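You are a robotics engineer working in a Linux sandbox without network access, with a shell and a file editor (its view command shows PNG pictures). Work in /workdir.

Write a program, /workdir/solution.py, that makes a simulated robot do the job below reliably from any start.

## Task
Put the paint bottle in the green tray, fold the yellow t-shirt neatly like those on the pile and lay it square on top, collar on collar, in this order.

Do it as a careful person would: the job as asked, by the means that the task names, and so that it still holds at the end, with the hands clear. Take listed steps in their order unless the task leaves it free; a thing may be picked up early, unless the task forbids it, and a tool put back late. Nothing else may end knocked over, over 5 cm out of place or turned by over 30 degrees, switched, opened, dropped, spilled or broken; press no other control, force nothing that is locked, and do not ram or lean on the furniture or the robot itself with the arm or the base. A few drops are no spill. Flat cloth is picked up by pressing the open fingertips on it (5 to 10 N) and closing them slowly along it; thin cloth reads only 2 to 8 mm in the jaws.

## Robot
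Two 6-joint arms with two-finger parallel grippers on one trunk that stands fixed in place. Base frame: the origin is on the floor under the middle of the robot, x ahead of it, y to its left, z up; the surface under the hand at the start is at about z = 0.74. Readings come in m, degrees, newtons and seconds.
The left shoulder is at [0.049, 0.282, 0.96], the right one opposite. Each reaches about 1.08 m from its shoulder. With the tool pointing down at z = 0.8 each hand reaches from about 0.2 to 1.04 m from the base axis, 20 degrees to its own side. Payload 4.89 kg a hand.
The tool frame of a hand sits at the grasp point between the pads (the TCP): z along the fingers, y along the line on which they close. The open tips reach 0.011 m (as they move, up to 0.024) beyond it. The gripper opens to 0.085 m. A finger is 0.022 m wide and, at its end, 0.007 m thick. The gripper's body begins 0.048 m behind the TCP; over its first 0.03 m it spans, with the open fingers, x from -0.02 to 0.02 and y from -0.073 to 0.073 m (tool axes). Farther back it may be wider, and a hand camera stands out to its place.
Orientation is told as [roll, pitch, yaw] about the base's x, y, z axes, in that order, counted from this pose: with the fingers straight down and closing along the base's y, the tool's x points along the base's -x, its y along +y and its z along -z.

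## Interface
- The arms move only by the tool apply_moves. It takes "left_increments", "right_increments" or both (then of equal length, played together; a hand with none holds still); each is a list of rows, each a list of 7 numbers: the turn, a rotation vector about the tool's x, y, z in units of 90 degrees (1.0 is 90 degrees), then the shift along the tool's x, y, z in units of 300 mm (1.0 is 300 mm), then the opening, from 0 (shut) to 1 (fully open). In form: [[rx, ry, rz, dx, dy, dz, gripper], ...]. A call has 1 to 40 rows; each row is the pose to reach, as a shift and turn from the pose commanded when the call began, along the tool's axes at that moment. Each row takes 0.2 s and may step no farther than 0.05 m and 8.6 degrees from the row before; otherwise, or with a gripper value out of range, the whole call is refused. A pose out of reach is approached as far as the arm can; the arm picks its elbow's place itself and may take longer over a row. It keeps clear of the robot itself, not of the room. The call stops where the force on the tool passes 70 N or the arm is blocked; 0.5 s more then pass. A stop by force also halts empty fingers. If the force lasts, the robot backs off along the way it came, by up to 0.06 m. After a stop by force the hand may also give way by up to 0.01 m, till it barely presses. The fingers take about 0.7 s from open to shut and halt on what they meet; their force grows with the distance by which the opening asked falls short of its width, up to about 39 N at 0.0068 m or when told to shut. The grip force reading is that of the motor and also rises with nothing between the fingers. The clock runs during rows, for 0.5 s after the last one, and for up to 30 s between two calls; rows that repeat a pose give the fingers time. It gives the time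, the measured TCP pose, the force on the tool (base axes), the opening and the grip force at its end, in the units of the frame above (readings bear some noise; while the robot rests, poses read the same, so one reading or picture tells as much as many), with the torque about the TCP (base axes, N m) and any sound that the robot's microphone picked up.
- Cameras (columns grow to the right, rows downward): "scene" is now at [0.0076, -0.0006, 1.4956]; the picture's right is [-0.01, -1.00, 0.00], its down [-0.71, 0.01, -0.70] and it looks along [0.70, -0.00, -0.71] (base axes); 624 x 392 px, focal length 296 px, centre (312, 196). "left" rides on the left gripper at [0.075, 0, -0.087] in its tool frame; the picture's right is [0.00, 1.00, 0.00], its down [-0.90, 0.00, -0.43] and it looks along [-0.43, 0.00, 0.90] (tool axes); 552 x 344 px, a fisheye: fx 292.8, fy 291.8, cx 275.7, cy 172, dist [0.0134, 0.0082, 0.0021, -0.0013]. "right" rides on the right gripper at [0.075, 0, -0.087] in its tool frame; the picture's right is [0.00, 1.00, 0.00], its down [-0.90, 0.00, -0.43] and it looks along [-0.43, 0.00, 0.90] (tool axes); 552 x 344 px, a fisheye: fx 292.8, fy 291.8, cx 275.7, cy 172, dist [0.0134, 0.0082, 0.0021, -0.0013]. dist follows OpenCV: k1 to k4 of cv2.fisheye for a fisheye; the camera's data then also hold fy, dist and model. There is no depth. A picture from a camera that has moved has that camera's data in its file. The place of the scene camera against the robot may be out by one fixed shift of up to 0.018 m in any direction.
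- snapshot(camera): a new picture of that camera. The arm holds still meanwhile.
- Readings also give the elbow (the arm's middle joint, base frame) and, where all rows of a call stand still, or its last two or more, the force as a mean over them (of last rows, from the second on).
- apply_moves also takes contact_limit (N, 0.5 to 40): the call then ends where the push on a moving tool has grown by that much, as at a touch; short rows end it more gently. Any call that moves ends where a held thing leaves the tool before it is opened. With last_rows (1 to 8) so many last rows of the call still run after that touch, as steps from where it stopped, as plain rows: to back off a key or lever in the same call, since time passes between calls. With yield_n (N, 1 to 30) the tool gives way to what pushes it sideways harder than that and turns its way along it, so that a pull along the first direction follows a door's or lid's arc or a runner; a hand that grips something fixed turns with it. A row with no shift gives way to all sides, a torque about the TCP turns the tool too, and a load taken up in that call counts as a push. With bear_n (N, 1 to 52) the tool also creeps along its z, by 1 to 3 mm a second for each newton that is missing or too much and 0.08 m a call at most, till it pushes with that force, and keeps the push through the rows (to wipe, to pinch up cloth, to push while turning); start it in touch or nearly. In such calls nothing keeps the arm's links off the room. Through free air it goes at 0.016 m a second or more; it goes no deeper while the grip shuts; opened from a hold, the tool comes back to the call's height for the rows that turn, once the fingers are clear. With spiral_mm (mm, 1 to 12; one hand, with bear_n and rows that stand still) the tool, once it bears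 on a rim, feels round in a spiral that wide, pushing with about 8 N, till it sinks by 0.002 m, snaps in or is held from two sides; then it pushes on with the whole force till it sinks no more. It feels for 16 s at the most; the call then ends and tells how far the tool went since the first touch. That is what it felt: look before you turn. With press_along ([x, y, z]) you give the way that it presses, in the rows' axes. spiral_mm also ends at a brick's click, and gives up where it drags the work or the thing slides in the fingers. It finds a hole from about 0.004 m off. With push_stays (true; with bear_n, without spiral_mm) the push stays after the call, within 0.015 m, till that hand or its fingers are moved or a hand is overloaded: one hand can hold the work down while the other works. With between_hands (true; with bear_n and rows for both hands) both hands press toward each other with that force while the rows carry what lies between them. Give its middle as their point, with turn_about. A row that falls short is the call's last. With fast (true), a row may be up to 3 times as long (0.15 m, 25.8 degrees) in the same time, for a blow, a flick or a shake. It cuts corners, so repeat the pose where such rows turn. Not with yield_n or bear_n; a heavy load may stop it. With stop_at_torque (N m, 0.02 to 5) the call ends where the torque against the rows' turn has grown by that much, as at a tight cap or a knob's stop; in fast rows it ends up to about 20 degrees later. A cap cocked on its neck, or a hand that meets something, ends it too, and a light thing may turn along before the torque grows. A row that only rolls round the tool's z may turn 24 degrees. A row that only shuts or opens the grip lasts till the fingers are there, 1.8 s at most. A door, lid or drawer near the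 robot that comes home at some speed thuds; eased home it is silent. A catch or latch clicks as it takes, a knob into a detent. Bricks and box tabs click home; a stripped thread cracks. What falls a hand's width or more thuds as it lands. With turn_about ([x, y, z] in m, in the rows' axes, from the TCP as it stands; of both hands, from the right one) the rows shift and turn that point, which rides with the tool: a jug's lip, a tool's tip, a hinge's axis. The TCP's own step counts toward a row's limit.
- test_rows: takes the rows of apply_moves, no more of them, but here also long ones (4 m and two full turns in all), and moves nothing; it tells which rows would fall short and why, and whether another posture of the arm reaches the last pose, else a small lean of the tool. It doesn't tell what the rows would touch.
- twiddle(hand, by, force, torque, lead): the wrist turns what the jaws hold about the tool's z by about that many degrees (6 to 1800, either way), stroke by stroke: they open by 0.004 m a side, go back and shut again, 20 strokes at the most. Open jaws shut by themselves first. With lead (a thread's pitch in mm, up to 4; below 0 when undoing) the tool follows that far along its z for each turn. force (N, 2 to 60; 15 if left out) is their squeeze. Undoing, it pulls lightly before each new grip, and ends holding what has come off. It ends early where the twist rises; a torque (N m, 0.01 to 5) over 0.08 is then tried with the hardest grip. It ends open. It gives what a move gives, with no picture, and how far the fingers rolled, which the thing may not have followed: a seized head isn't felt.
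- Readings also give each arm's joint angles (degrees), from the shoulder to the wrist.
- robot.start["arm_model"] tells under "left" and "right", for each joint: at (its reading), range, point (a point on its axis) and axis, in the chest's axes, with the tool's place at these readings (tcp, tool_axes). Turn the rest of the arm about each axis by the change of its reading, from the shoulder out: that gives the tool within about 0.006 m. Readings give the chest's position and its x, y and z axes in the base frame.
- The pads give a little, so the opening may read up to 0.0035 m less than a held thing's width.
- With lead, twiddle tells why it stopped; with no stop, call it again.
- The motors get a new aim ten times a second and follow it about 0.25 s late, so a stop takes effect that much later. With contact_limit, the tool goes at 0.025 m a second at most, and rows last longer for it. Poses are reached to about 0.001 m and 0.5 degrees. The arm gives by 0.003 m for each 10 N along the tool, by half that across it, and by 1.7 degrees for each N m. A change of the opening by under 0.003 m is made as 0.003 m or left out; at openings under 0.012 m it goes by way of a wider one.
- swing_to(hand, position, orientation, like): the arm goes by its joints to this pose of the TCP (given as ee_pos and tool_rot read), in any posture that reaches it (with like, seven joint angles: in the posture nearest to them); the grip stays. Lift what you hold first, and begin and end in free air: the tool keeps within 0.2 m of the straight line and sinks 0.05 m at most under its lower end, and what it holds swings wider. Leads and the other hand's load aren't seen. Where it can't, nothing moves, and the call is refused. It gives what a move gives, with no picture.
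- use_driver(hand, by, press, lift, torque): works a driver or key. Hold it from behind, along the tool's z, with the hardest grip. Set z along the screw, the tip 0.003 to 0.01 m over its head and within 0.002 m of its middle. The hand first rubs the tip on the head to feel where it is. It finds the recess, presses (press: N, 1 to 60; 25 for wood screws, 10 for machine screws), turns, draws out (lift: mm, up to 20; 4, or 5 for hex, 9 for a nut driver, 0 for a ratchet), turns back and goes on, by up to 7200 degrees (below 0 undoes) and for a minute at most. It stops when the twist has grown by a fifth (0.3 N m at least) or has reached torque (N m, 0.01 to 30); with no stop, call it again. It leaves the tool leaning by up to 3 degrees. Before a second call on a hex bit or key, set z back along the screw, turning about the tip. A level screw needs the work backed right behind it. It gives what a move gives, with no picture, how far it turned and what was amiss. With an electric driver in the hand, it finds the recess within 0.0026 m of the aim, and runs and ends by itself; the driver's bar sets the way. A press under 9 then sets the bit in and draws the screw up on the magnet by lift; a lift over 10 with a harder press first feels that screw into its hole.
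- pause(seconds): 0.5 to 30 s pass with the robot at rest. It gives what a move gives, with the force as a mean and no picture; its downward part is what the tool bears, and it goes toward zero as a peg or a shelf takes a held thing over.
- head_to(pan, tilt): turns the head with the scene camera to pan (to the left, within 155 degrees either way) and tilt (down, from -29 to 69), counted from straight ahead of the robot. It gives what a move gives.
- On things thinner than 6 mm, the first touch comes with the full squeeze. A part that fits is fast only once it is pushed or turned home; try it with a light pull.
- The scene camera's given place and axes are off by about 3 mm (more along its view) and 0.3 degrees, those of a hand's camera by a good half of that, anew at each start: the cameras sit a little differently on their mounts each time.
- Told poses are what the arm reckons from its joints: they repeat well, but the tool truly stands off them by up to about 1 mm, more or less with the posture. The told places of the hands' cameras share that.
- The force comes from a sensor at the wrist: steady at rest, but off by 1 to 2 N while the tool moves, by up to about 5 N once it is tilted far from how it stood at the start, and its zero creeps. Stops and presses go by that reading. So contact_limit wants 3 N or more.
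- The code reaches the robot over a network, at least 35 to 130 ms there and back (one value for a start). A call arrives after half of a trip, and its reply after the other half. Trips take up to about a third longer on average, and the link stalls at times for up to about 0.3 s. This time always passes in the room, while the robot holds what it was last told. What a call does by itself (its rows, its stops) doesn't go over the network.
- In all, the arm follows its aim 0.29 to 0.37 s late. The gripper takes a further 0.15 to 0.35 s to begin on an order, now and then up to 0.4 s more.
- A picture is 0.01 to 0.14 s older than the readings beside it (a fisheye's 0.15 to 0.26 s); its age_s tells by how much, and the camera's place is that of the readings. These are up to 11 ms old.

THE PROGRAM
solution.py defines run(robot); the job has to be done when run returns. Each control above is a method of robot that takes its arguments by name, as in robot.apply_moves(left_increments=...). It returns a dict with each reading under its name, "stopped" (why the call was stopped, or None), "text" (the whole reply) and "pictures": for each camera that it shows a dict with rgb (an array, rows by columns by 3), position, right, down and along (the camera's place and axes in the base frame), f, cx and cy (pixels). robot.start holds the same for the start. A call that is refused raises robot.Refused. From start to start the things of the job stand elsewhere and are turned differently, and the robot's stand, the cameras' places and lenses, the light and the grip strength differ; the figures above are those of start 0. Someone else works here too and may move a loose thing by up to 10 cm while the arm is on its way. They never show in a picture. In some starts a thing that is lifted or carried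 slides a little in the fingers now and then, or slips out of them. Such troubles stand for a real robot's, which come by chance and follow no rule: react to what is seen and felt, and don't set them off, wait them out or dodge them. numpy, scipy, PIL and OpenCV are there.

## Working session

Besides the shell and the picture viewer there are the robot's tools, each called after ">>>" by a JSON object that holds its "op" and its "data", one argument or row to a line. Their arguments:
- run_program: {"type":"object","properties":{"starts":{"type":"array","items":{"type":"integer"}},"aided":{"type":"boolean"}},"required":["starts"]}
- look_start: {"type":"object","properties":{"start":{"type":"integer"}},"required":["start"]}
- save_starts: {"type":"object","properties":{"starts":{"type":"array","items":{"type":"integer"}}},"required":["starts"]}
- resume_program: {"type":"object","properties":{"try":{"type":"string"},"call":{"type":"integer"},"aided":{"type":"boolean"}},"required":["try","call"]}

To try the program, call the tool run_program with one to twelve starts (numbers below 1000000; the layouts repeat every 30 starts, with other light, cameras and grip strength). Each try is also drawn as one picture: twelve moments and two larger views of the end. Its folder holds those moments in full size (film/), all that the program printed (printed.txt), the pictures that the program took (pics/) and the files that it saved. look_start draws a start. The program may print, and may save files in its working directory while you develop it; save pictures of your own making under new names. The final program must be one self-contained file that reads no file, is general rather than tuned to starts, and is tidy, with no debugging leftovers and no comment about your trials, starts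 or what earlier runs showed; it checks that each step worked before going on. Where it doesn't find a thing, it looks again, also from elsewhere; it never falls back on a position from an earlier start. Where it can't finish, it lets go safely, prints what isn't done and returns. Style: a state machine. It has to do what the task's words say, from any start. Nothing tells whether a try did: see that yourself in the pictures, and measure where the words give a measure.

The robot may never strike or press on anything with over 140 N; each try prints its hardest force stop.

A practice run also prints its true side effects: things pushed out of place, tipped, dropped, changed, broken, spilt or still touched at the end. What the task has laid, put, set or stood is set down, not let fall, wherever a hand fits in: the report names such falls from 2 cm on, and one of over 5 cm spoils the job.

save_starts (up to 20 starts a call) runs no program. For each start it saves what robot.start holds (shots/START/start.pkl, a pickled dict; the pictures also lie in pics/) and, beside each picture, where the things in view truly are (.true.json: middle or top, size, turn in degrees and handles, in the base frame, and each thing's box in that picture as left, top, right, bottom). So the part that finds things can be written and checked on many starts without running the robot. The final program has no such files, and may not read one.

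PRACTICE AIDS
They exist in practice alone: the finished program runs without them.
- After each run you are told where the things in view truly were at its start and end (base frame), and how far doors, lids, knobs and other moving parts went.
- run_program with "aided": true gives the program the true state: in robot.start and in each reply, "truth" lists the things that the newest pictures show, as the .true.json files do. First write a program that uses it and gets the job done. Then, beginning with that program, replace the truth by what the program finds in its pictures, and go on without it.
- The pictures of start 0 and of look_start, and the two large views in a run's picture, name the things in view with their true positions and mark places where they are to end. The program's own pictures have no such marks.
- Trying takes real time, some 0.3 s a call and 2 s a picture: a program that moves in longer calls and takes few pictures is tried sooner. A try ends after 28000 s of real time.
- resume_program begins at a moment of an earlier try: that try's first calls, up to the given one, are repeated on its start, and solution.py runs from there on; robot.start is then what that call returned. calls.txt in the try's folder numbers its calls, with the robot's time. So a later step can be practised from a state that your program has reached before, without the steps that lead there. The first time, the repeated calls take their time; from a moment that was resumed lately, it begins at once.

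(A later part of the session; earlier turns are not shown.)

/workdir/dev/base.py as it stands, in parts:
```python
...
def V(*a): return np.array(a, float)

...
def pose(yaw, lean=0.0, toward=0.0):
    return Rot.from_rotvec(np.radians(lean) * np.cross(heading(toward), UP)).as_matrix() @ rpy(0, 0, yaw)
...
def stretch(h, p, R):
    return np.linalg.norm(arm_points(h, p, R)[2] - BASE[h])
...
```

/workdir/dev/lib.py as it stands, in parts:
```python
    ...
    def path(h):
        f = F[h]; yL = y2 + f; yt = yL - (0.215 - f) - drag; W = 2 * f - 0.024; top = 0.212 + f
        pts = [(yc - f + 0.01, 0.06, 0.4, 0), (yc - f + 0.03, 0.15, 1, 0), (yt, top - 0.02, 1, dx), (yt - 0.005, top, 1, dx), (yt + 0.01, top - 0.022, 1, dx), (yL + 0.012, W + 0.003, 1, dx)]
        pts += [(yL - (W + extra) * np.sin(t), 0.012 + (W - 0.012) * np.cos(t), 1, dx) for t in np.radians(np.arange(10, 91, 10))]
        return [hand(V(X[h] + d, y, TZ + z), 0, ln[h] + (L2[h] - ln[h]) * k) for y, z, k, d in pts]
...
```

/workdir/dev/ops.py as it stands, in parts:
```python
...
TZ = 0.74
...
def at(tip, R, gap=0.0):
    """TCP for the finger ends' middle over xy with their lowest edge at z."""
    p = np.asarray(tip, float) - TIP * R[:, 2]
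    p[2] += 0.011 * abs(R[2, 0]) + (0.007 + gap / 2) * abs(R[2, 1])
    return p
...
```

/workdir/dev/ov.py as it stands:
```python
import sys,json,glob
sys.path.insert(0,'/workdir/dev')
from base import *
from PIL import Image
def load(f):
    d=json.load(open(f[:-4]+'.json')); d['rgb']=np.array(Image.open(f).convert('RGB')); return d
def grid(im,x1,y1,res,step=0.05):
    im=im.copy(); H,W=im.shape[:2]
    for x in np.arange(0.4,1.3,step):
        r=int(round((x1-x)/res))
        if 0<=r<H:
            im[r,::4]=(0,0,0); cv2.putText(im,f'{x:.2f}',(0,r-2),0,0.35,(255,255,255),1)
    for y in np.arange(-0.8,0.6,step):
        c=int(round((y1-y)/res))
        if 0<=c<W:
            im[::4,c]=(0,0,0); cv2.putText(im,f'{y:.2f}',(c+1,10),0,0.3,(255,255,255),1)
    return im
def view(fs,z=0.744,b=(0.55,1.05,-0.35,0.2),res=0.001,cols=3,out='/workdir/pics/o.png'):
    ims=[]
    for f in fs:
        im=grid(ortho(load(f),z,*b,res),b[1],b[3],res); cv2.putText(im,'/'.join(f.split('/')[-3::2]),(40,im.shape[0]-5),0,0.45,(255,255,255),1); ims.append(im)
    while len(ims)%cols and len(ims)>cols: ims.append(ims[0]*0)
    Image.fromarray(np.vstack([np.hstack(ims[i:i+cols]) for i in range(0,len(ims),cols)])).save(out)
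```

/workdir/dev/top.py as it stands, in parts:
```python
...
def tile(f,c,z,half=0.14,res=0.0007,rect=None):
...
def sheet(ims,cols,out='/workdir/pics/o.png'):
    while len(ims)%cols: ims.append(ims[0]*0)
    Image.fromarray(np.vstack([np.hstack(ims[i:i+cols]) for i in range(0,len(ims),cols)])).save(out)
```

```bash
cd /workdir && cat dev/lib.py dev/p12.py && cat dev/fake.py dev/multi.py dev/top.py dev/lay.py
```

```text
def lean_for(h, tip, yaw, toward, lo=0):
    for l in range(lo, 50, 2):
        R = pose(yaw, l, toward)
        if stretch(h, at(tip, R), R) < 0.808: break
    return l
def blob(pic, z, b, near=None):
    im = cv2.GaussianBlur(ortho(pic, z, *b).astype(np.float32), (0, 0), 1.2)
    m = (im[..., 0] > im[..., 2] + 2) & (im[..., 0] > 0.9 * im[..., 1]) & (im[..., 0] > 95)
    m = cv2.morphologyEx(m.astype(np.uint8), cv2.MORPH_OPEN, np.ones((5, 5)))
    cs = [c for c in cv2.findContours(m, cv2.RETR_EXTERNAL, cv2.CHAIN_APPROX_NONE)[0] if cv2.contourArea(c) > 8000]
    cs = [np.stack([b[1] - c[:, 0, 1] * 0.001, b[3] - c[:, 0, 0] * 0.001], 1) for c in cs]
    if near is None: near = V((b[0] + b[1]) / 2, (b[2] + b[3]) / 2)
    return min(cs, key=lambda c: np.linalg.norm(c.mean(0) - near[:2]))
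def outline(pic, z, b): return blob(pic, z, b)
def packet_pose(o, psi):
    for _ in range(2):
        d = heading(psi)[:2]; l = heading(psi + 90)[:2]; u = o @ d; v = o @ l
        near = u < u.min() + 0.06; vm = (v[near].min() + v[near].max()) / 2
        e = (abs(v - vm) < 0.055) & (u < u.min() + 0.04); k, c = np.polyfit(v[e] - vm, u[e], 1)
        far = u > u.max() - 0.07; vf = (v[far].min() + v[far].max()) / 2
        E = c * d + vm * l; a1 = -np.degrees(np.arctan(k)); a2 = np.degrees(np.arctan2(vf - vm, 0.11)); psi = psi + (a1 + a2) / 2
    print("  pose", E.round(3), round(psi, 1), "edge", round(a1, 1), "axis", round(a2, 1), "len", round(u.max() - u.min(), 3), "w", round(np.ptp(v[near]), 3), round(np.ptp(v[far]), 3))
    return V(E[0], E[1], 0), psi
def view(a, x, y, tag, z=0.747, half=0.14):
    a.go({"left": (a.p["left"] + V(-0.05, 0.05, 0.06), None, None), "right": (a.p["right"] + V(-0.02, -0.02, 0.06), None, None)}, {"left": PARK["left"]}, {"right": (V(x, y, 1.0), rpy(0, 8, 0), 1)}, step=0.048)
    r = a.robot.snapshot(camera="right")
    if "right" not in r["pictures"]: return None
    o = outline(r["pictures"]["right"], z, (x - 0.2, x + 0.26, y - half, y + half))
    t = shirt_truth(r)
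    if t: print("  truth", tag, t["centre"], t.get("own_corners"), "neck", t.get("neck"), "top", t["top_z"], t.get("lies_open"))
    print(tag, "x", o[:, 0].min().round(3), o[:, 0].max().round(3), "y", o[:, 1].min().round(3), o[:, 1].max().round(3))
    return o
def edges(o, x):
    s = o[abs(o[:, 0] - x) < 0.006, 1]; return s.max(), s.min()

def ext(g): return 0.024 - 2.65 * max(0, g - 0.015) ** 2
def pinch(a, spec, w=0.04, force=6, via=(), z=TZ):
    """spec: hand -> (middle at the start, shift of the middle while closing, R)"""
    c = {h: V(E[0], E[1], z + 0.004) for h, (E, s, R) in spec.items()}
    def P(h, up): return at(c[h] + up * UP, spec[h][2]) + (0.024 - ext(w)) * spec[h][2][:, 2]
    a.go(*via, {h: (P(h, 0.05), spec[h][2], w / 0.085) for h in spec}, {h: (P(h, 0.015), None, None) for h in spec}, {h: (P(h, 0), None, None) for h in spec})
    a.play({h: [(a.p[h], a.R[h], a.g[h])] * 3 for h in spec}, bear_n=force); a.show("pressed")
    N = int(w / 0.006) + 1
    f = [min(1, (k + 1) / N) for k in range(N + 2)]
    a.play({h: [(a.p[h] + spec[h][1] * f[k] + 0.0002 * k * a.R[h][:, 1] - (ext(w * (1 - f[k])) - ext(w)) * a.R[h][:, 2], a.R[h], a.g[h] * (1 - f[k])) for k in range(N + 2)] for h in spec}, bear_n=force); a.show("pinched")
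    if a.last["stopped"]:
        a.play({h: [(a.p[h] + 0.0002 * k * a.R[h][:, 1], a.R[h], a.last[h + "_finger_gap"] / 0.085 * max(0, 1 - (k + 1) / 6)) for k in range(8)] for h in spec}, bear_n=force); a.show("pinched again")
def edge_spec(E, n, bite, R, w): return (E + n * (bite - w / 2), n * (w - 0.004) / 2, R)
def strip(a, x0, yc, y2, F, drag=0.04, extra=0.008, dx=-0.02):
    L2 = {"left": lv(30, -45), "right": lv(30, 15)}
    E = {"left": V(x0 + 0.018, yc - F["left"], TZ), "right": V(x0 + 0.316, yc - F["right"], TZ)}
    lr = lean_for("right", E["right"], 0, 0, 8); ln = {"left": lv(max(lr - 6, lean_for("left", E["left"], 0, 0, 8)), 0), "right": lv(lr, 0)}
    via = [{"right": hand(E["right"] + 0.1 * UP, 0, ln["right"] + lv(4, 0))}, {"left": hand(E["left"] + V(-0.03, 0.03, 0.1), 0, ln["left"] + lv(5, 0))}]
    pinch(a, {h: (E[h], V(0, 0, 0), leaned(0, ln[h])) for h in HANDS}, via=via)
    X = {h: tip_of(a, h)[0] for h in HANDS}
    def path(h):
        f = F[h]; yL = y2 + f; yt = yL - (0.215 - f) - drag; W = 2 * f - 0.024; top = 0.212 + f
        pts = [(yc - f + 0.01, 0.06, 0.4, 0), (yc - f + 0.03, 0.15, 1, 0), (yt, top - 0.02, 1, dx), (yt - 0.005, top, 1, dx), (yt + 0.01, top - 0.022, 1, dx), (yL + 0.012, W + 0.003, 1, dx)]
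        pts += [(yL - (W + extra) * np.sin(t), 0.012 + (W - 0.012) * np.cos(t), 1, dx) for t in np.radians(np.arange(10, 91, 10))]
        return [hand(V(X[h] + d, y, TZ + z), 0, ln[h] + (L2[h] - ln[h]) * k) for y, z, k, d in pts]
    a.go(*[dict(zip(HANDS, q)) for q in zip(path("left"), path("right"))], step=0.025); a.show("laid")
    let_go(a, {h: V(0, -1, 0) for h in HANDS}, w=0.045)
def cross(a, xh, ym, v, w, u, y3, lift=0.01, fwd=0.04, tilt=22, flat=0.01):
    Y = {"left": -90, "right": 90}; ln = {h: lv(22 if v > 0.045 else 31, -90 * SIDE[h]) for h in HANDS}; xm = xh + u
    pinch(a, {h: (V(xm, ym + SIDE[h] * v, 0), V(0, 0, 0), leaned(Y[h], ln[h])) for h in HANDS}, w=w, via=[{h: hand(V(xm - 0.03, ym + SIDE[h] * 0.1, 0.86), Y[h], ln[h]) for h in HANDS}])
    dy = {h: tip_of(a, h)[1] - ym for h in HANDS}; L = u - w / 2
    def two(x, z, t, y): return {h: hand(V(x, y + dy[h], TZ + z), Y[h], ln[h] + lv(t, 0)) for h in HANDS}
    a.go(two(xm, 0.05, 10, ym), two(xm, L + lift, 18, ym), two(xm + fwd, L + lift, 18, y3), step=0.02); a.show("hang"); snap(a, "scene")
    xe = xm + fwd - L - 0.015 - flat
    a.go(two(xm + fwd - flat, L + min(lift, 0.003), 22, y3), two(xe + 0.025, 0.035, tilt, y3), two(xe, 0.018, tilt, y3), step=0.02); a.show("laid")
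    let_go(a, {h: V(-1, 0, 0.35) if tilt < 30 else V(-1.5, 0, 1.2) for h in HANDS}, w=0.04)
    return xe
def slide(a, c, psi0, path, force=7):
    def P(c, psi, up):
        for ln in range(10, 50, 2):
            R = pose(psi, ln, psi)
            if stretch("right", at(V(path[-1][0][0], path[-1][0][1], TZ), pose(path[-1][1], ln, path[-1][1])), pose(path[-1][1], ln, path[-1][1])) < 0.79: break
        return at(V(c[0], c[1], TZ + up), R) + 0.013 * R[:, 2], R, 1
    a.go({"right": P(c, psi0, 0.06)}, {"right": P(c, psi0, 0.02)}, {"right": P(c, psi0, 0.006)})
    a.play({"right": [(a.p["right"], a.R["right"], 1)] * 3}, bear_n=force); a.show("pressed")
    off = a.p["right"] - P(c, psi0, 0)[0]
    a.go(*[{"right": (P(q, y, 0)[0] + off, P(q, y, 0)[1], 1)} for q, y in path], step=0.015, turn=4, bear_n=force); a.show("slid")
def one(p, z, yaw, l=(0, 0)): return {"right": hand(V(p[0], p[1], TZ + z), yaw, np.array(l, float))}
def hang_carry(a, C, psi, L, deep):
    d = heading(psi); T = tip_of(a, "right")
    a.go(one(T, 0.05, 90, lv(10, 0)), one(T, L + 0.06, 90, lv(25, 0)), step=0.02)
    a.go(one(C + 0.105 * d, L + 0.07, 90 + psi, lv(30, psi)), step=0.025); snap(a, "scene")
    a.go(one(C + 0.10 * d, L + 0.04, 90 + psi, lv(30, psi)), one(C + (0.11 - L) * d, 0.075, 90 + psi, lv(45, psi)), one(C + (0.086 - L) * d, 0.056, 90 + psi, lv(50, psi)), step=0.02); snap(a, "scene")
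    let_go(a, {"right": -1.5 * d + 1.2 * UP}, w=0.04)
def run(robot):
    a = Arms(robot); var = int(os.getcwd().split("start")[-1]) // 30 % 6
    t0 = time.time()
    tr = shirt_truth(robot.start); x0 = tr["own_corners"][0][0]; yc = tr["centre"][1]
    C = V(0.808, -0.48, 0.78); psi = -2; d = heading(psi); l = heading(psi + 90)
    bottle(a)
    y2 = yc + 0.0
    strip(a, x0, yc, y2, dict(left=(0.078, 0.074)[var % 2], right=0.071), extra=(0.004, 0.0, 0.004, 0.0, 0.008, 0.004)[var])
    o = view(a, x0 + 0.14, y2, "strip"); print("real", time.time() - t0)
    if o is None: o = np.array([[x, y2 + s * 0.078] for x in np.arange(x0 - 0.02, x0 + 0.336, 0.001) for s in (-1, 1)])
    xh = o[:, 0].min(); ym = np.mean(edges(o, xh + 0.17)); y3 = ym
    lift, flat, v = [(-0.005, 0.05, 0.058), (-0.005, 0.05, 0.058), (0.004, 0.03, 0.058), (0.004, 0.03, 0.064), (0.015, 0.01, 0.058), (-0.012, 0.06, 0.052)][var]
    xe = cross(a, xh, ym, v, 0.04, 0.17, y3, lift=lift, fwd=0.04 + flat, flat=flat)
    o = view(a, xe + 0.1, y3, "packet", z=0.752); print("real", time.time() - t0)
    E, p0 = packet_pose(o, 0) if o is not None else (V(xe - 0.02, y3, 0), 0)
    G = C + 0.235 * d; c = E + 0.087 * heading(p0)
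    slide(a, c, p0, [(V(G[0], c[1] - 0.12, 0), psi), (G, psi)])
    a.go({"right": (a.p["right"] + V(-0.01, 0, 0.08), None, None)}, {"right": (V(G[0] - 0.05, G[1], 0.96), rpy(0, -12, 0), 1)})
    r = a.robot.snapshot(camera="right"); t = shirt_truth(r); print("  truth behind", t["centre"], t["own_corners"], t["neck"], t["top_z"])
    E, p0 = packet_pose(blob(r["pictures"]["right"], 0.752, (G[0] - 0.125, G[0] + 0.15, G[1] - 0.15, G[1] + 0.15)), psi) if r["pictures"] else (G - 0.087 * d, psi)
    H, tl, bite, w = [(0.07, 15, 0.026, 0.044), (0.085, 15, 0.026, 0.044), (0.10, 15, 0.026, 0.044), (0.075, 45, 0.026, 0.044), (0.085, 45, 0.04, 0.058), (0.08, 30, 0.045, 0.042)][var]
    R = pose(90 + p0, 8, p0)
    pinch(a, {"right": edge_spec(E, heading(p0), bite, R, w)}, w=w)
    T = tip_of(a, "right")
    def o(p, z, t=tl): return one(p, z, 90 + psi, lv(t, psi))
    a.go(o(T, 0.025, 15), o(T - 0.01 * d, H * 0.8), o(C + 0.12 * d, H), o(C + 0.085 * d, H), step=0.015); snap(a, "scene")
    a.go(o(C + 0.0 * d, H), step=0.015); snap(a, "scene")
    b = bite - 0.092
    a.go(o(C + (b + 0.02) * d, min(H, 0.072), max(tl, 25)), o(C + b * d, 0.058, 45), step=0.015)
    let_go(a, {"right": -1.3 * d + 0.6 * UP}, w=0.04)
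    a.go({"right": (C + V(0.02, 0, 0.22), rpy(0, 5, 0), 1), "left": PARK["left"]}); truth(a, "right", "end")
    print("real", time.time() - t0)
import sys,pickle,json,os,runpy,copy
sys.path.insert(0,'/workdir/dev')
from base import *
class Fake:
    class Refused(Exception): pass
    def __init__(s,n,verbose=True):
        s.start=pickle.load(open(f'/workdir/shots/{n%30}/start.pkl','rb')); s.n=0; s.verbose=verbose
        tr={}
        for c in ('scene','left','right'):
            for t in json.load(open(f'/workdir/shots/{n%30}/pics/000_{c}.true.json'))['things']: tr[(t['name'],str(t.get('size')),round(t.get('centre',[0,0,0])[2],2))]=t
        s.start['truth']=list(tr.values()); s.cur=dict(s.start)
        s.p={h:np.array(s.start[h+'_ee_pos']) for h in HANDS}; s.R={h:rpy(*s.start[h+'_tool_rot']) for h in HANDS}; s.t=0
    def snapshot(s,camera): return dict(s.cur,pictures={}) if s.n else s.cur
    def apply_moves(s,**kw):
        s.n+=1; rows={h:kw[h+'_increments'] for h in HANDS if h+'_increments' in kw}; p0=dict(s.p); R0=dict(s.R); worst=(9,0); st={h:(0,0) for h in rows}
        for k in range(len(next(iter(rows.values())))):
            for h,r in rows.items():
                p=p0[h]+R0[h]@np.array(r[k][3:6])*0.3; R=R0[h]@Rot.from_rotvec(np.array(r[k][:3])*np.pi/2).as_matrix()
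                assert np.linalg.norm(p-s.p[h])<=0.05 and np.degrees(Rot.from_matrix(s.R[h].T@R).magnitude())<=8.6,(s.n,k,h)
                s.p[h],s.R[h]=p,R; st[h]=max(st[h],(round(stretch(h,p,R),3),k))
            worst=min(worst,(round(clearance(s.p['left'],s.R['left'],s.p['right'],s.R['right']),3),k)); s.t+=0.2
        s.t+=0.5
        if worst[0]<0.04 or max(v[0] for v in st.values())>0.813:
            import traceback
            sys.stdout.write(f'  call {s.n} line {[f.lineno for f in traceback.extract_stack() if "solution" in f.filename]} clear {float(worst[0]),worst[1]} stretch { {h:(float(v[0]),v[1]) for h,v in st.items()} }\n')
        s.cur=dict(s.cur,t=round(s.t,1),stopped=None)
        for h in HANDS: s.cur[h+'_ee_pos']=s.p[h].round(4).tolist(); s.cur[h+'_tool_rot']=to_rpy(s.R[h]).round(2).tolist()
        return s.cur
if __name__=='__main__':
    for n in map(int,sys.argv[1:]):
        d=f'/tmp/fake_start{n}'; os.makedirs(d,exist_ok=True); os.chdir(d); print('start',n)
        f=Fake(n); runpy.run_path('/workdir/solution.py')['run'](f); print('  t',f.t)
import sys,glob,os
from PIL import Image, ImageDraw
runs=sorted(glob.glob('/workdir/runs/*'),key=lambda p:(int(os.path.basename(p).split('_')[0]),int(p.split('start')[-1].split('_')[0])))
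n=os.path.basename(runs[-1]).split('_')[0] if sys.argv[1]=='-' else '%03d'%int(sys.argv[1])
runs=[r for r in runs if os.path.basename(r).startswith(n+'_')]
sel=sys.argv[2] if len(sys.argv)>2 else ':'
W=int(sys.argv[3]) if len(sys.argv)>3 else 400
H=W*344//440
rows=[]
for run in runs:
    fs=[f for f in sorted(glob.glob(run+'/pics/*.png')) if not os.path.basename(f).startswith('000')]
    rows.append(eval(f'fs[{sel}]') if ':' in sel else [fs[int(i)] for i in sel.split(',') if -len(fs)<=int(i)<len(fs)])
im=Image.new('RGB',(W*max(map(len,rows)),H*len(rows)))
for j,fs in enumerate(rows):
  for i,f in enumerate(fs):
    p=Image.open(f)
    if 'scene' in f: p=p.crop((192,50,462,261))
    else: p=p.rotate(180).crop((56,0,496,344))
    p=p.resize((W,H),Image.BICUBIC)
    ImageDraw.Draw(p).text((3,3),f.split('/')[-3]+' '+os.path.basename(f),fill=(255,255,255))
    im.paste(p,(i*W,j*H))
im.save('/workdir/pics/a.png'); print(im.size)
import sys,glob,os,json,re
sys.path.insert(0,'/workdir/dev')
from ov import *
def tile(f,c,z,half=0.14,res=0.0007,rect=None):
    im=ortho(load(f),z,c[0]-half,c[0]+half,c[1]-half,c[1]+half,res).copy()
    g=im.astype(float); im=np.clip(255*(g/255)**1.5,0,255).astype(np.uint8)
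    psi=rect if rect is not None else 0
    d=heading(psi)[:2]; l=heading(psi+90)[:2]
    for k,col in ((0,(255,0,255)),(0.025,(0,255,255))):
        P=np.array([a*(0.089+k)*d+b*(0.0815+k)*l for a,b in ((1,1),(1,-1),(-1,-1),(-1,1))])
        cv2.polylines(im,[np.stack([(half-P[:,1])/res,(half-P[:,0])/res],1).astype(np.int32)],True,col,1)
    cv2.putText(im,'/'.join(f.split('/')[-3::2]),(5,im.shape[0]-5),0,0.45,(255,255,255),1)
    return im
def sheet(ims,cols,out='/workdir/pics/o.png'):
    while len(ims)%cols: ims.append(ims[0]*0)
    Image.fromarray(np.vstack([np.hstack(ims[i:i+cols]) for i in range(0,len(ims),cols)])).save(out)
import sys,json
sys.path.insert(0,'/workdir/dev')
from base import *
def layout(n):
    tr={}
    for c in ('scene','left','right'):
        for t in json.load(open(f'/workdir/shots/{n%30}/pics/000_{c}.true.json'))['things']: tr[(t['name'],round(t.get('centre',[0,0,0])[2],2))]=t
    g=lambda s:sorted([t for t in tr.values() if t['name']==s],key=lambda t:-t['centre'][2])
    return dict(shirt=g('yellow t-shirt')[0],pile=g('folded yellow t-shirt'),tray=g('green tray'),bottle=g('paint bottle'),all=tr)
if __name__=='__main__':
  for n in range(30):
    L=layout(n); s=L['shirt']; x0=s['own_corners'][0][0]; yc=s['centre'][1]
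    if not L['pile']: print(n,x0,yc,'no pile'); continue
    P=L['pile'][0]; C=V(*P['centre']); psi=P['yaw']+90 if 'yaw' in P else None
    if psi is None: print(P); break
    psi=(psi+180)%360-180
    d=heading(psi); l=heading(psi+90)
    f=lambda a,b,h='left':np.hypot(*(C+a*d+b*l-BASE[h])[:2])
    print(n,'x0 %.3f yc %.3f'%(x0,yc),'pile %.3f %.3f psi %4.0f'%(C[0],C[1],psi),'| L: nearleft %.3f midleft %.3f farleft %.3f'%(f(-.089,.08),f(0,.08),f(.089,.08)),'| R: far %.3f'%f(.089,0,'right'),'| edge gap %.3f'%(C[0]-x0+.034),'tray',L['tray'][0]['centre'][:2] if L['tray'] else None)
```

```bash
cd /workdir && python3 - <<'E'
s=open('dev/lib.py').read()
s=s.replace("""            R = pose(psi, ln, psi)
            if stretch("right", at(V(path[-1][0][0], path[-1][0][1], TZ), pose(path[-1][1], ln, path[-1][1])), pose(path[-1][1], ln, path[-1][1])) < 0.79: break
""","""            R = pose(psi, ln, psi)
            if all(stretch("right", at(V(q[0], q[1], TZ), pose(y, ln, y)), pose(y, ln, y)) < 0.795 for q, y in path): break
""")
open('dev/lib.py','w').write(s)
E
cat dev/base.py dev/ops.py dev/lib.py dev/p12.py > solution.py; python3 dev/fake.py 724 754
```

```text
start 724
  t 86.20000000000056
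start 754
  t 86.20000000000056
```

>>> {"op": "run_program", "data": {
  "starts": [724,754,784,814,844,874],
  "aided": true
}}

```text
start 724: the program crashed; ended at 89 s after 23 calls; force stops 0; side effects: none; picture: runs/017_start724/film.png
truly, at the start (base frame, m): paint bottle middle [0.827, -0.309, 0.79], turned -105.0 degrees; green tray inside top [0.765, 0.2, 0.744], turned -85.0 degrees; yellow t-shirt middle [0.849, -0.075, 0.742], its own corners (two of the hem, then the upper outer ends) [[0.666, 0.059, 0.742], [0.666, -0.21, 0.745], [0.936, -0.285, 0.743], [0.937, 0.134, 0.743]], the middle of its top edge [1.01, -0.075, 0.742], 100% lying open; green tray middle [0.765, 0.2, 0.75], turned -85.0 degrees
truly, at the end (base frame, m): paint bottle middle [0.765, 0.2, 0.794], turned -72.0 degrees; green tray inside top [0.765, 0.2, 0.744], turned -85.0 degrees; yellow t-shirt middle [0.87, -0.116, 0.756], its own corners (two of the hem, then the upper outer ends) [[0.943, -0.075, 0.745], [0.898, -0.182, 0.746], [0.921, -0.113, 0.752], [0.926, -0.12, 0.741]], the middle of its top edge [0.954, -0.141, 0.742], 29% lying open; folded yellow t-shirt middle [0.808, -0.48, 0.77], turned -92.0 degrees; folded yellow t-shirt middle [0.804, -0.48, 0.75], turned -95.0 degrees; green tray middle [0.765, 0.2, 0.75], turned -85.0 degrees; masking tape middle [1.23, -0.546, 0.752], turned -90.0 degrees; paint pot strip middle [0.81, 0.65, 0.748], turned -12.0 degrees
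Traceback (most recent call last):
  File "solution.py", line 294, in run
    E, p0 = packet_pose(blob(r["pictures"]["right"], 0.752, (G[0] - 0.125, G[0] + 0.15, G[1] - 0.15, G[1] + 0.15)), psi) if r["pictures"] else (G - 0.087 * d, psi)
                        ~~~~^^^^^^^^^^^^^^^^^^^^^^^^^^^^^^^^^^^^^^^^^^^^^^^^^^^^^^^^^^^^^^^^^^^^^^^^^^^^^^^^^^^^^^
  File "solution.py", line 198, in blob
    return min(cs, key=lambda c: np.linalg.norm(c.mean(0) - near[:2]))
ValueError: min() iterable argument is empty

start 754: the program ran to its end; ended at 106 s after 34 calls; force stops 0; side effects: none; picture: runs/017_start754/film.png
truly, at the start (base frame, m): paint bottle middle [0.827, -0.309, 0.79], turned -105.0 degrees; green tray inside top [0.765, 0.2, 0.744], turned -85.0 degrees; yellow t-shirt middle [0.849, -0.075, 0.742], its own corners (two of the hem, then the upper outer ends) [[0.666, 0.059, 0.742], [0.666, -0.21, 0.745], [0.936, -0.285, 0.743], [0.937, 0.134, 0.743]], the middle of its top edge [1.01, -0.075, 0.742], 100% lying open; folded yellow t-shirt middle [0.808, -0.48, 0.77], turned -92.0 degrees; folded yellow t-shirt middle [0.804, -0.48, 0.75], turned -95.0 degrees; green tray middle [0.765, 0.2, 0.75], turned -85.0 degrees
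truly, at the end (base frame, m): paint bottle middle [0.764, 0.201, 0.794], turned -72.0 degrees; green tray inside top [0.765, 0.2, 0.744], turned -85.0 degrees; yellow t-shirt middle [0.802, -0.476, 0.791], its own corners (two of the hem, then the upper outer ends) [[0.883, -0.425, 0.786], [0.871, -0.525, 0.788], [0.859, -0.474, 0.79], [0.861, -0.483, 0.785]], the middle of its top edge [0.888, -0.472, 0.783], 31% lying open; folded yellow t-shirt middle [0.792, -0.48, 0.77], turned -93.0 degrees; folded yellow t-shirt middle [0.799, -0.48, 0.75], turned -95.0 degrees; green tray middle [0.765, 0.2, 0.75], turned -85.0 degrees; paint pot strip middle [0.81, 0.65, 0.748], turned -12.0 degrees

start 784: the program ran to its end; ended at 109 s after 35 calls; force stops 0; side effects: none; picture: runs/017_start784/film.png
truly, at the start (base frame, m): paint bottle middle [0.827, -0.309, 0.79], turned -105.0 degrees; green tray inside top [0.765, 0.2, 0.744], turned -84.0 degrees; yellow t-shirt middle [0.849, -0.075, 0.742], its own corners (two of the hem, then the upper outer ends) [[0.666, 0.06, 0.742], [0.667, -0.209, 0.745], [0.936, -0.284, 0.743], [0.936, 0.134, 0.743]], the middle of its top edge [1.01, -0.075, 0.742], 100% lying open; green tray middle [0.765, 0.2, 0.75], turned -84.0 degrees; folded yellow t-shirt middle [0.808, -0.48, 0.77], turned -92.0 degrees; folded yellow t-shirt middle [0.804, -0.479, 0.75], turned -95.0 degrees
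truly, at the end (base frame, m): paint bottle middle [0.765, 0.2, 0.794], turned -75.0 degrees; green tray inside top [0.765, 0.2, 0.744], turned -84.0 degrees; yellow t-shirt middle [0.81, -0.481, 0.791], its own corners (two of the hem, then the upper outer ends) [[0.889, -0.431, 0.784], [0.862, -0.549, 0.787], [0.873, -0.473, 0.794], [0.853, -0.501, 0.785]], the middle of its top edge [0.9, -0.481, 0.775], 31% lying open; folded yellow t-shirt middle [0.802, -0.48, 0.77], turned -92.0 degrees; folded yellow t-shirt middle [0.803, -0.479, 0.75], turned -95.0 degrees; green tray middle [0.765, 0.2, 0.75], turned -84.0 degrees; paint pot strip middle [0.81, 0.65, 0.748], turned -12.0 degrees

start 814: the program ran to its end; ended at 124 s after 35 calls; force stops 0; side effects: none; picture: runs/017_start814/film.png
truly, at the start (base frame, m): paint bottle middle [0.827, -0.309, 0.79], turned -105.0 degrees; green tray inside top [0.765, 0.2, 0.744], turned -85.0 degrees; yellow t-shirt middle [0.849, -0.075, 0.742], its own corners (two of the hem, then the upper outer ends) [[0.666, 0.059, 0.742], [0.666, -0.21, 0.745], [0.936, -0.285, 0.743], [0.937, 0.134, 0.743]], the middle of its top edge [1.01, -0.075, 0.742], 100% lying open; green tray middle [0.765, 0.2, 0.75], turned -85.0 degrees; folded yellow t-shirt middle [0.808, -0.48, 0.77], turned -92.0 degrees; folded yellow t-shirt middle [0.804, -0.48, 0.75], turned -95.0 degrees
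truly, at the end (base frame, m): paint bottle middle [0.764, 0.2, 0.794], turned -72.0 degrees; green tray inside top [0.765, 0.2, 0.744], turned -85.0 degrees; yellow t-shirt middle [0.815, -0.481, 0.79], its own corners (two of the hem, then the upper outer ends) [[0.885, -0.437, 0.774], [0.864, -0.547, 0.775], [0.872, -0.467, 0.79], [0.874, -0.509, 0.776]], the middle of its top edge [0.893, -0.488, 0.758], 30% lying open; folded yellow t-shirt middle [0.776, -0.476, 0.77], turned -95.0 degrees; folded yellow t-shirt middle [0.794, -0.479, 0.75], turned -96.0 degrees; green tray middle [0.765, 0.2, 0.75], turned -85.0 degrees; paint pot strip middle [0.81, 0.65, 0.748], turned -12.0 degrees

start 844: the program ran to its end; ended at 108 s after 34 calls; force stops 0; side effects: none; picture: runs/017_start844/film.png
truly, at the start (base frame, m): paint bottle middle [0.827, -0.309, 0.79], turned -105.0 degrees; green tray inside top [0.765, 0.2, 0.744], turned -85.0 degrees; yellow t-shirt middle [0.849, -0.075, 0.742], its own corners (two of the hem, then the upper outer ends) [[0.666, 0.059, 0.742], [0.666, -0.21, 0.745], [0.936, -0.285, 0.743], [0.937, 0.134, 0.743]], the middle of its top edge [1.01, -0.075, 0.742], 100% lying open; folded yellow t-shirt middle [0.808, -0.48, 0.77], turned -92.0 degrees; folded yellow t-shirt middle [0.804, -0.48, 0.75], turned -95.0 degrees; green tray middle [0.765, 0.2, 0.75], turned -85.0 degrees
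truly, at the end (base frame, m): paint bottle middle [0.765, 0.2, 0.794], turned -72.0 degrees; green tray inside top [0.765, 0.2, 0.744], turned -85.0 degrees; yellow t-shirt middle [0.81, -0.476, 0.792], its own corners (two of the hem, then the upper outer ends) [[0.9, -0.391, 0.788], [0.868, -0.535, 0.79], [0.861, -0.468, 0.791], [0.88, -0.486, 0.785]], the middle of its top edge [0.897, -0.474, 0.779], 31% lying open; folded yellow t-shirt middle [0.805, -0.48, 0.77], turned -93.0 degrees; folded yellow t-shirt middle [0.804, -0.48, 0.75], turned -95.0 degrees; green tray middle [0.765, 0.2, 0.75], turned -85.0 degrees; paint pot strip middle [0.81, 0.65, 0.748], turned -12.0 degrees

start 874: the program ran to its end; ended at 109 s after 35 calls; force stops 0; side effects: none; picture: runs/017_start874/film.png
truly, at the start (base frame, m): paint bottle middle [0.827, -0.309, 0.79], turned -105.0 degrees; green tray inside top [0.765, 0.2, 0.744], turned -84.0 degrees; yellow t-shirt middle [0.849, -0.075, 0.742], its own corners (two of the hem, then the upper outer ends) [[0.666, 0.06, 0.742], [0.667, -0.209, 0.745], [0.936, -0.284, 0.743], [0.936, 0.134, 0.743]], the middle of its top edge [1.01, -0.075, 0.742], 100% lying open; green tray middle [0.765, 0.2, 0.75], turned -84.0 degrees; folded yellow t-shirt middle [0.808, -0.48, 0.77], turned -92.0 degrees; folded yellow t-shirt middle [0.804, -0.479, 0.75], turned -95.0 degrees
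truly, at the end (base frame, m): paint bottle middle [0.765, 0.2, 0.794], turned -73.0 degrees; green tray inside top [0.765, 0.2, 0.744], turned -84.0 degrees; yellow t-shirt middle [0.817, -0.477, 0.794], its own corners (two of the hem, then the upper outer ends) [[0.894, -0.463, 0.784], [0.882, -0.52, 0.792], [0.868, -0.476, 0.799], [0.879, -0.497, 0.796]], the middle of its top edge [0.902, -0.475, 0.785], 28% lying open; folded yellow t-shirt middle [0.79, -0.479, 0.77], turned -93.0 degrees; folded yellow t-shirt middle [0.799, -0.479, 0.75], turned -95.0 degrees; green tray middle [0.765, 0.2, 0.75], turned -84.0 degrees; paint pot strip middle [0.81, 0.65, 0.748], turned -12.0 degrees
```

```bash
cd /workdir; python3 dev/multi.py - : 280; grep -h -E "pose|truth|real" runs/017*/log.txt | cut -c1-220
```

```text
(1960, 1308)
  truth strip [0.829, -0.091, 0.748] [[0.646, -0.057, 0.742], [0.656, -0.147, 0.742], [0.916, -0.039, 0.751], [0.907, -0.158, 0.742]] neck [0.987, -0.081, 0.742] top 0.769 0.51
real 263.1436631679535
  truth packet [0.755, -0.085, 0.753] [[0.831, -0.035, 0.747], [0.823, -0.149, 0.747], [0.812, -0.073, 0.753], [0.828, -0.076, 0.745]] neck [0.839, -0.075, 0.742] top 0.78 0.3
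real 598.4977905750275
  pose [ 0.668 -0.091] 4.3 edge -1.6 axis 3.3 len 0.189 w 0.157 0.196
  truth behind [0.87, -0.116, 0.756] [[0.943, -0.075, 0.745], [0.898, -0.182, 0.746], [0.921, -0.113, 0.752], [0.926, -0.12, 0.741]] [0.954, -0.141, 0.742] 0.8
  truth strip [0.828, -0.097, 0.748] [[0.643, -0.071, 0.742], [0.652, -0.136, 0.742], [0.914, -0.049, 0.745], [0.906, -0.164, 0.741]] neck [0.987, -0.091, 0.742] top 0.772 0.5
real 269.061678647995
  truth packet [0.749, -0.099, 0.754] [[0.83, -0.057, 0.746], [0.805, -0.152, 0.746], [0.806, -0.102, 0.751], [0.807, -0.114, 0.75]] neck [0.834, -0.099, 0.743] top 0.777 0.31
real 549.0576825141907
  pose [ 0.662 -0.096] -4.5 edge -3.0 axis 2.3 len 0.188 w 0.163 0.195
  truth behind [1.032, -0.473, 0.752] [[1.11, -0.422, 0.744], [1.087, -0.522, 0.743], [1.088, -0.473, 0.752], [1.09, -0.482, 0.75]] [1.117, -0.47, 0.742] 0.772
  pose [ 0.947 -0.473] -1.6 edge -2.3 axis 2.4 len 0.181 w 0.162 0.192
  truth end [0.802, -0.476, 0.791] [[0.883, -0.425, 0.786], [0.871, -0.525, 0.788], [0.859, -0.474, 0.79], [0.861, -0.483, 0.785]] neck [0.888, -0.472, 0.783] top 0.814 0.31
real 827.3493287563324
  truth strip [0.828, -0.09, 0.748] [[0.646, -0.071, 0.742], [0.651, -0.142, 0.742], [0.913, -0.036, 0.749], [0.908, -0.157, 0.742]] neck [0.987, -0.079, 0.742] top 0.766 0.51
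real 263.71841192245483
  truth packet [0.753, -0.089, 0.754] [[0.827, -0.038, 0.744], [0.808, -0.161, 0.746], [0.813, -0.076, 0.759], [0.806, -0.109, 0.745]] neck [0.838, -0.077, 0.742] top 0.776 0.31
real 601.7868094444275
  pose [ 0.663 -0.087] -1.0 edge -1.2 axis 1.0 len 0.19 w 0.158 0.185
  truth behind [1.015, -0.468, 0.752] [[1.087, -0.415, 0.745], [1.064, -0.54, 0.75], [1.076, -0.457, 0.752], [1.057, -0.484, 0.745]] [1.106, -0.462, 0.742] 0.776
  pose [ 0.929 -0.463] -3.4 edge -2.7 axis 2.5 len 0.188 w 0.158 0.185
  truth end [0.81, -0.481, 0.791] [[0.889, -0.431, 0.784], [0.862, -0.549, 0.787], [0.873, -0.473, 0.794], [0.853, -0.501, 0.785]] neck [0.9, -0.481, 0.775] top 0.816 0.31
real 872.3438222408295
  truth strip [0.83, -0.092, 0.747] [[0.648, -0.07, 0.742], [0.654, -0.125, 0.741], [0.915, -0.038, 0.75], [0.912, -0.163, 0.741]] neck [0.988, -0.083, 0.742] top 0.763 0.51
real 269.56857466697693
  truth packet [0.754, -0.085, 0.753] [[0.818, -0.03, 0.746], [0.812, -0.144, 0.748], [0.81, -0.062, 0.753], [0.819, -0.105, 0.743]] neck [0.845, -0.074, 0.742] top 0.776 0.31
real 726.1199581623077
  pose [ 0.664 -0.091] 4.9 edge -0.5 axis 1.6 len 0.194 w 0.158 0.192
  truth behind [1.032, -0.48, 0.752] [[1.096, -0.426, 0.744], [1.081, -0.541, 0.745], [1.088, -0.46, 0.75], [1.092, -0.504, 0.741]] [1.126, -0.48, 0.742] 0.775
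  pose [ 0.942 -0.48 ] -0.9 edge -1.7 axis 2.0 len 0.19 w 0.156 0.187
  truth end [0.815, -0.481, 0.79] [[0.885, -0.437, 0.774], [0.864, -0.547, 0.775], [0.872, -0.467, 0.79], [0.874, -0.509, 0.776]] neck [0.893, -0.488, 0.758] top 0.813 0.3
real 970.1124103069305
  truth strip [0.828, -0.098, 0.748] [[0.644, -0.063, 0.742], [0.652, -0.145, 0.742], [0.913, -0.049, 0.748], [0.907, -0.166, 0.741]] neck [0.987, -0.09, 0.742] top 0.768 0.52
real 258.3476333618164
  truth packet [0.755, -0.091, 0.754] [[0.821, 0.002, 0.746], [0.811, -0.152, 0.746], [0.807, -0.077, 0.752], [0.825, -0.098, 0.743]] neck [0.843, -0.076, 0.742] top 0.777 0.31
real 561.372377872467
  pose [ 0.668 -0.096] 3.5 edge -3.3 axis 4.7 len 0.191 w 0.157 0.197
  truth behind [1.033, -0.478, 0.753] [[1.106, -0.388, 0.75], [1.085, -0.541, 0.746], [1.084, -0.467, 0.751], [1.101, -0.488, 0.743]] [1.123, -0.47, 0.742] 0.777
  pose [ 0.947 -0.479] -1.0 edge -5.0 axis 5.4 len 0.188 w 0.155 0.196
  truth end [0.81, -0.476, 0.792] [[0.9, -0.391, 0.788], [0.868, -0.535, 0.79], [0.861, -0.468, 0.791], [0.88, -0.486, 0.785]] neck [0.897, -0.474, 0.779] top 0.814 0.31
real 843.8350529670715
  truth strip [0.829, -0.093, 0.747] [[0.645, -0.08, 0.742], [0.651, -0.137, 0.742], [0.914, -0.044, 0.747], [0.91, -0.166, 0.742]] neck [0.987, -0.084, 0.742] top 0.763 0.51
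real 267.29044580459595
  truth packet [0.753, -0.087, 0.754] [[0.828, -0.067, 0.747], [0.818, -0.133, 0.749], [0.81, -0.084, 0.759], [0.822, -0.103, 0.751]] neck [0.84, -0.072, 0.746] top 0.779 0.3
real 549.2132976055145
  pose [ 0.663 -0.09 ] 3.6 edge -1.5 axis 2.5 len 0.192 w 0.157 0.184
  truth behind [1.033, -0.469, 0.753] [[1.105, -0.452, 0.745], [1.095, -0.508, 0.751], [1.089, -0.469, 0.761], [1.1, -0.488, 0.754]] [1.12, -0.466, 0.742] 0.772
  pose [ 0.946 -0.468] -1.2 edge -2.6 axis 2.7 len 0.188 w 0.152 0.182
  truth end [0.817, -0.477, 0.794] [[0.894, -0.463, 0.784], [0.882, -0.52, 0.792], [0.868, -0.476, 0.799], [0.879, -0.497, 0.796]] neck [0.902, -0.475, 0.785] top 0.816 0.28
real 836.257084608078
```

View /workdir/pics/a.png

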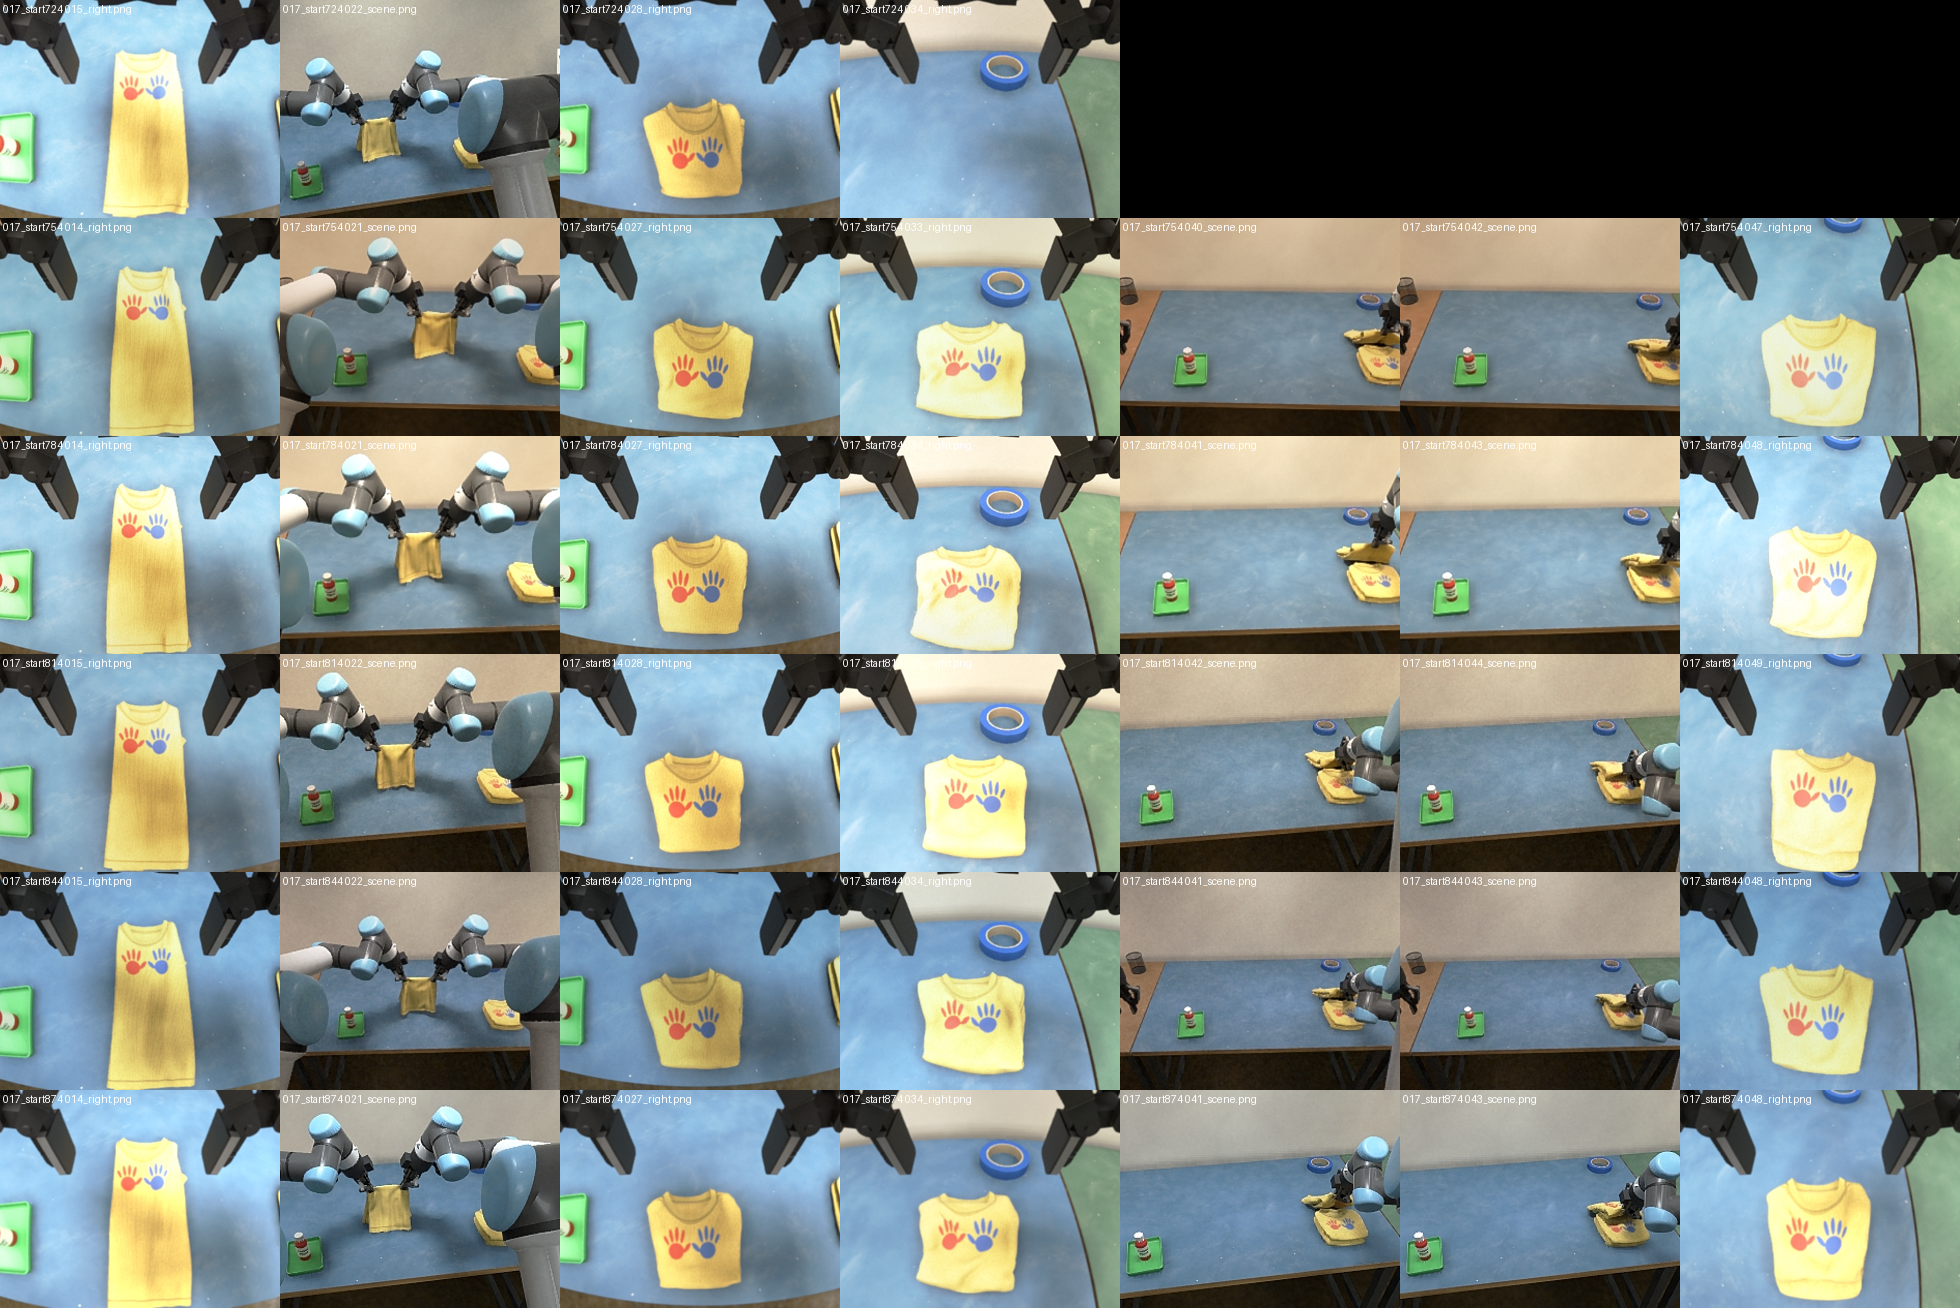

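```bash
cd /workdir && cat runs/017_start724/log.txt | tail -6 | cut -c1-330; cat runs/017_start754/log.txt | tail -12 | cut -c1-330; python3 - <<'E'
import sys; sys.path.insert(0,'dev')
from top import *
ims=[]
for s,c,psi in ((754,(0.792,-0.48),-3),(784,(0.802,-.48),-2),(814,(.776,-.476),-5),(844,(.805,-.48),-3),(874,(.79,-.479),-3)):
    f=sorted(glob.glob(f'runs/017_start{s}/pics/*right.png'))[-1]
    ims.append(tile(f,c,0.79,rect=psi))
sheet(ims,3)
E
```

```text
packet x 0.667 0.857 y -0.174 0.022
real 598.4977905750275
  pose [ 0.668 -0.091] 4.3 edge -1.6 axis 3.3 len 0.189 w 0.157 0.196
pressed t 78.0 None | l [0.6212, 0.3596, 0.9796] [0.2, 0.1, 0.0] F[0.5, -0.9, -0.2] gap 0.0428 f0.0 | r [0.7497, -0.0852, 0.7625] [-0.4, -26.3, 4.9] F[2.8, -1.4, 9.5] gap 0.0851 f0.2
slid t 86.7 None | l [0.6214, 0.3596, 0.9796] [0.2, 0.1, 0.0] F[0.7, -0.9, -0.4] gap 0.0428 f0.0 | r [1.019, -0.4899, 0.7914] [0.1, -25.6, -2.1] F[0.5, -1.2, 2.5] gap 0.0851 f0.0
  truth behind [0.87, -0.116, 0.756] [[0.943, -0.075, 0.745], [0.898, -0.182, 0.746], [0.921, -0.113, 0.752], [0.926, -0.12, 0.741]] [0.954, -0.141, 0.742] 0.8
  truth packet [0.749, -0.099, 0.754] [[0.83, -0.057, 0.746], [0.805, -0.152, 0.746], [0.806, -0.102, 0.751], [0.807, -0.114, 0.75]] neck [0.834, -0.099, 0.743] top 0.777 0.31
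packet x 0.656 0.85 y -0.199 -0.005
real 549.0576825141907
  pose [ 0.662 -0.096] -4.5 edge -3.0 axis 2.3 len 0.188 w 0.163 0.195
pressed t 74.7 None | l [0.6187, 0.3601, 0.9764] [-0.2, -0.1, 0.2] F[-0.7, 0.1, 0.2] gap 0.0429 f0.0 | r [0.7434, -0.102, 0.7614] [-0.1, -26.0, -4.4] F[-1.1, -2.3, 6.5] gap 0.0858 f0.2
slid t 83.3 None | l [0.6187, 0.3602, 0.9763] [-0.2, -0.1, 0.2] F[-0.2, 0.4, 0.8] gap 0.0429 f0.1 | r [1.0366, -0.4881, 0.7594] [0.5, -25.8, -2.3] F[-1.0, 1.9, 6.5] gap 0.0864 f2.1
  truth behind [1.032, -0.473, 0.752] [[1.11, -0.422, 0.744], [1.087, -0.522, 0.743], [1.088, -0.473, 0.752], [1.09, -0.482, 0.75]] [1.117, -0.47, 0.742] 0.772
  pose [ 0.947 -0.473] -1.6 edge -2.3 axis 2.4 len 0.181 w 0.162 0.192
pressed t 90.4 None | l [0.6187, 0.3601, 0.9763] [-0.2, -0.1, 0.2] F[0.0, -0.3, 0.2] gap 0.0429 f0.0 | r [0.9484, -0.4732, 0.7651] [-7.8, 0.3, 88.7] F[-0.9, -0.4, 5.9] gap 0.0445 f0.7
pinched t 93.0 None | l [0.6186, 0.3602, 0.9764] [-0.2, -0.1, 0.2] F[-0.1, 0.5, 0.4] gap 0.0429 f0.1 | r [0.966, -0.4744, 0.7671] [-8.0, 0.3, 88.5] F[-2.7, -0.2, 6.9] gap 0.0035 f39.8
  truth end [0.802, -0.476, 0.791] [[0.883, -0.425, 0.786], [0.871, -0.525, 0.788], [0.859, -0.474, 0.79], [0.861, -0.483, 0.785]] neck [0.888, -0.472, 0.783] top 0.814 0.31
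real 827.3493287563324
```

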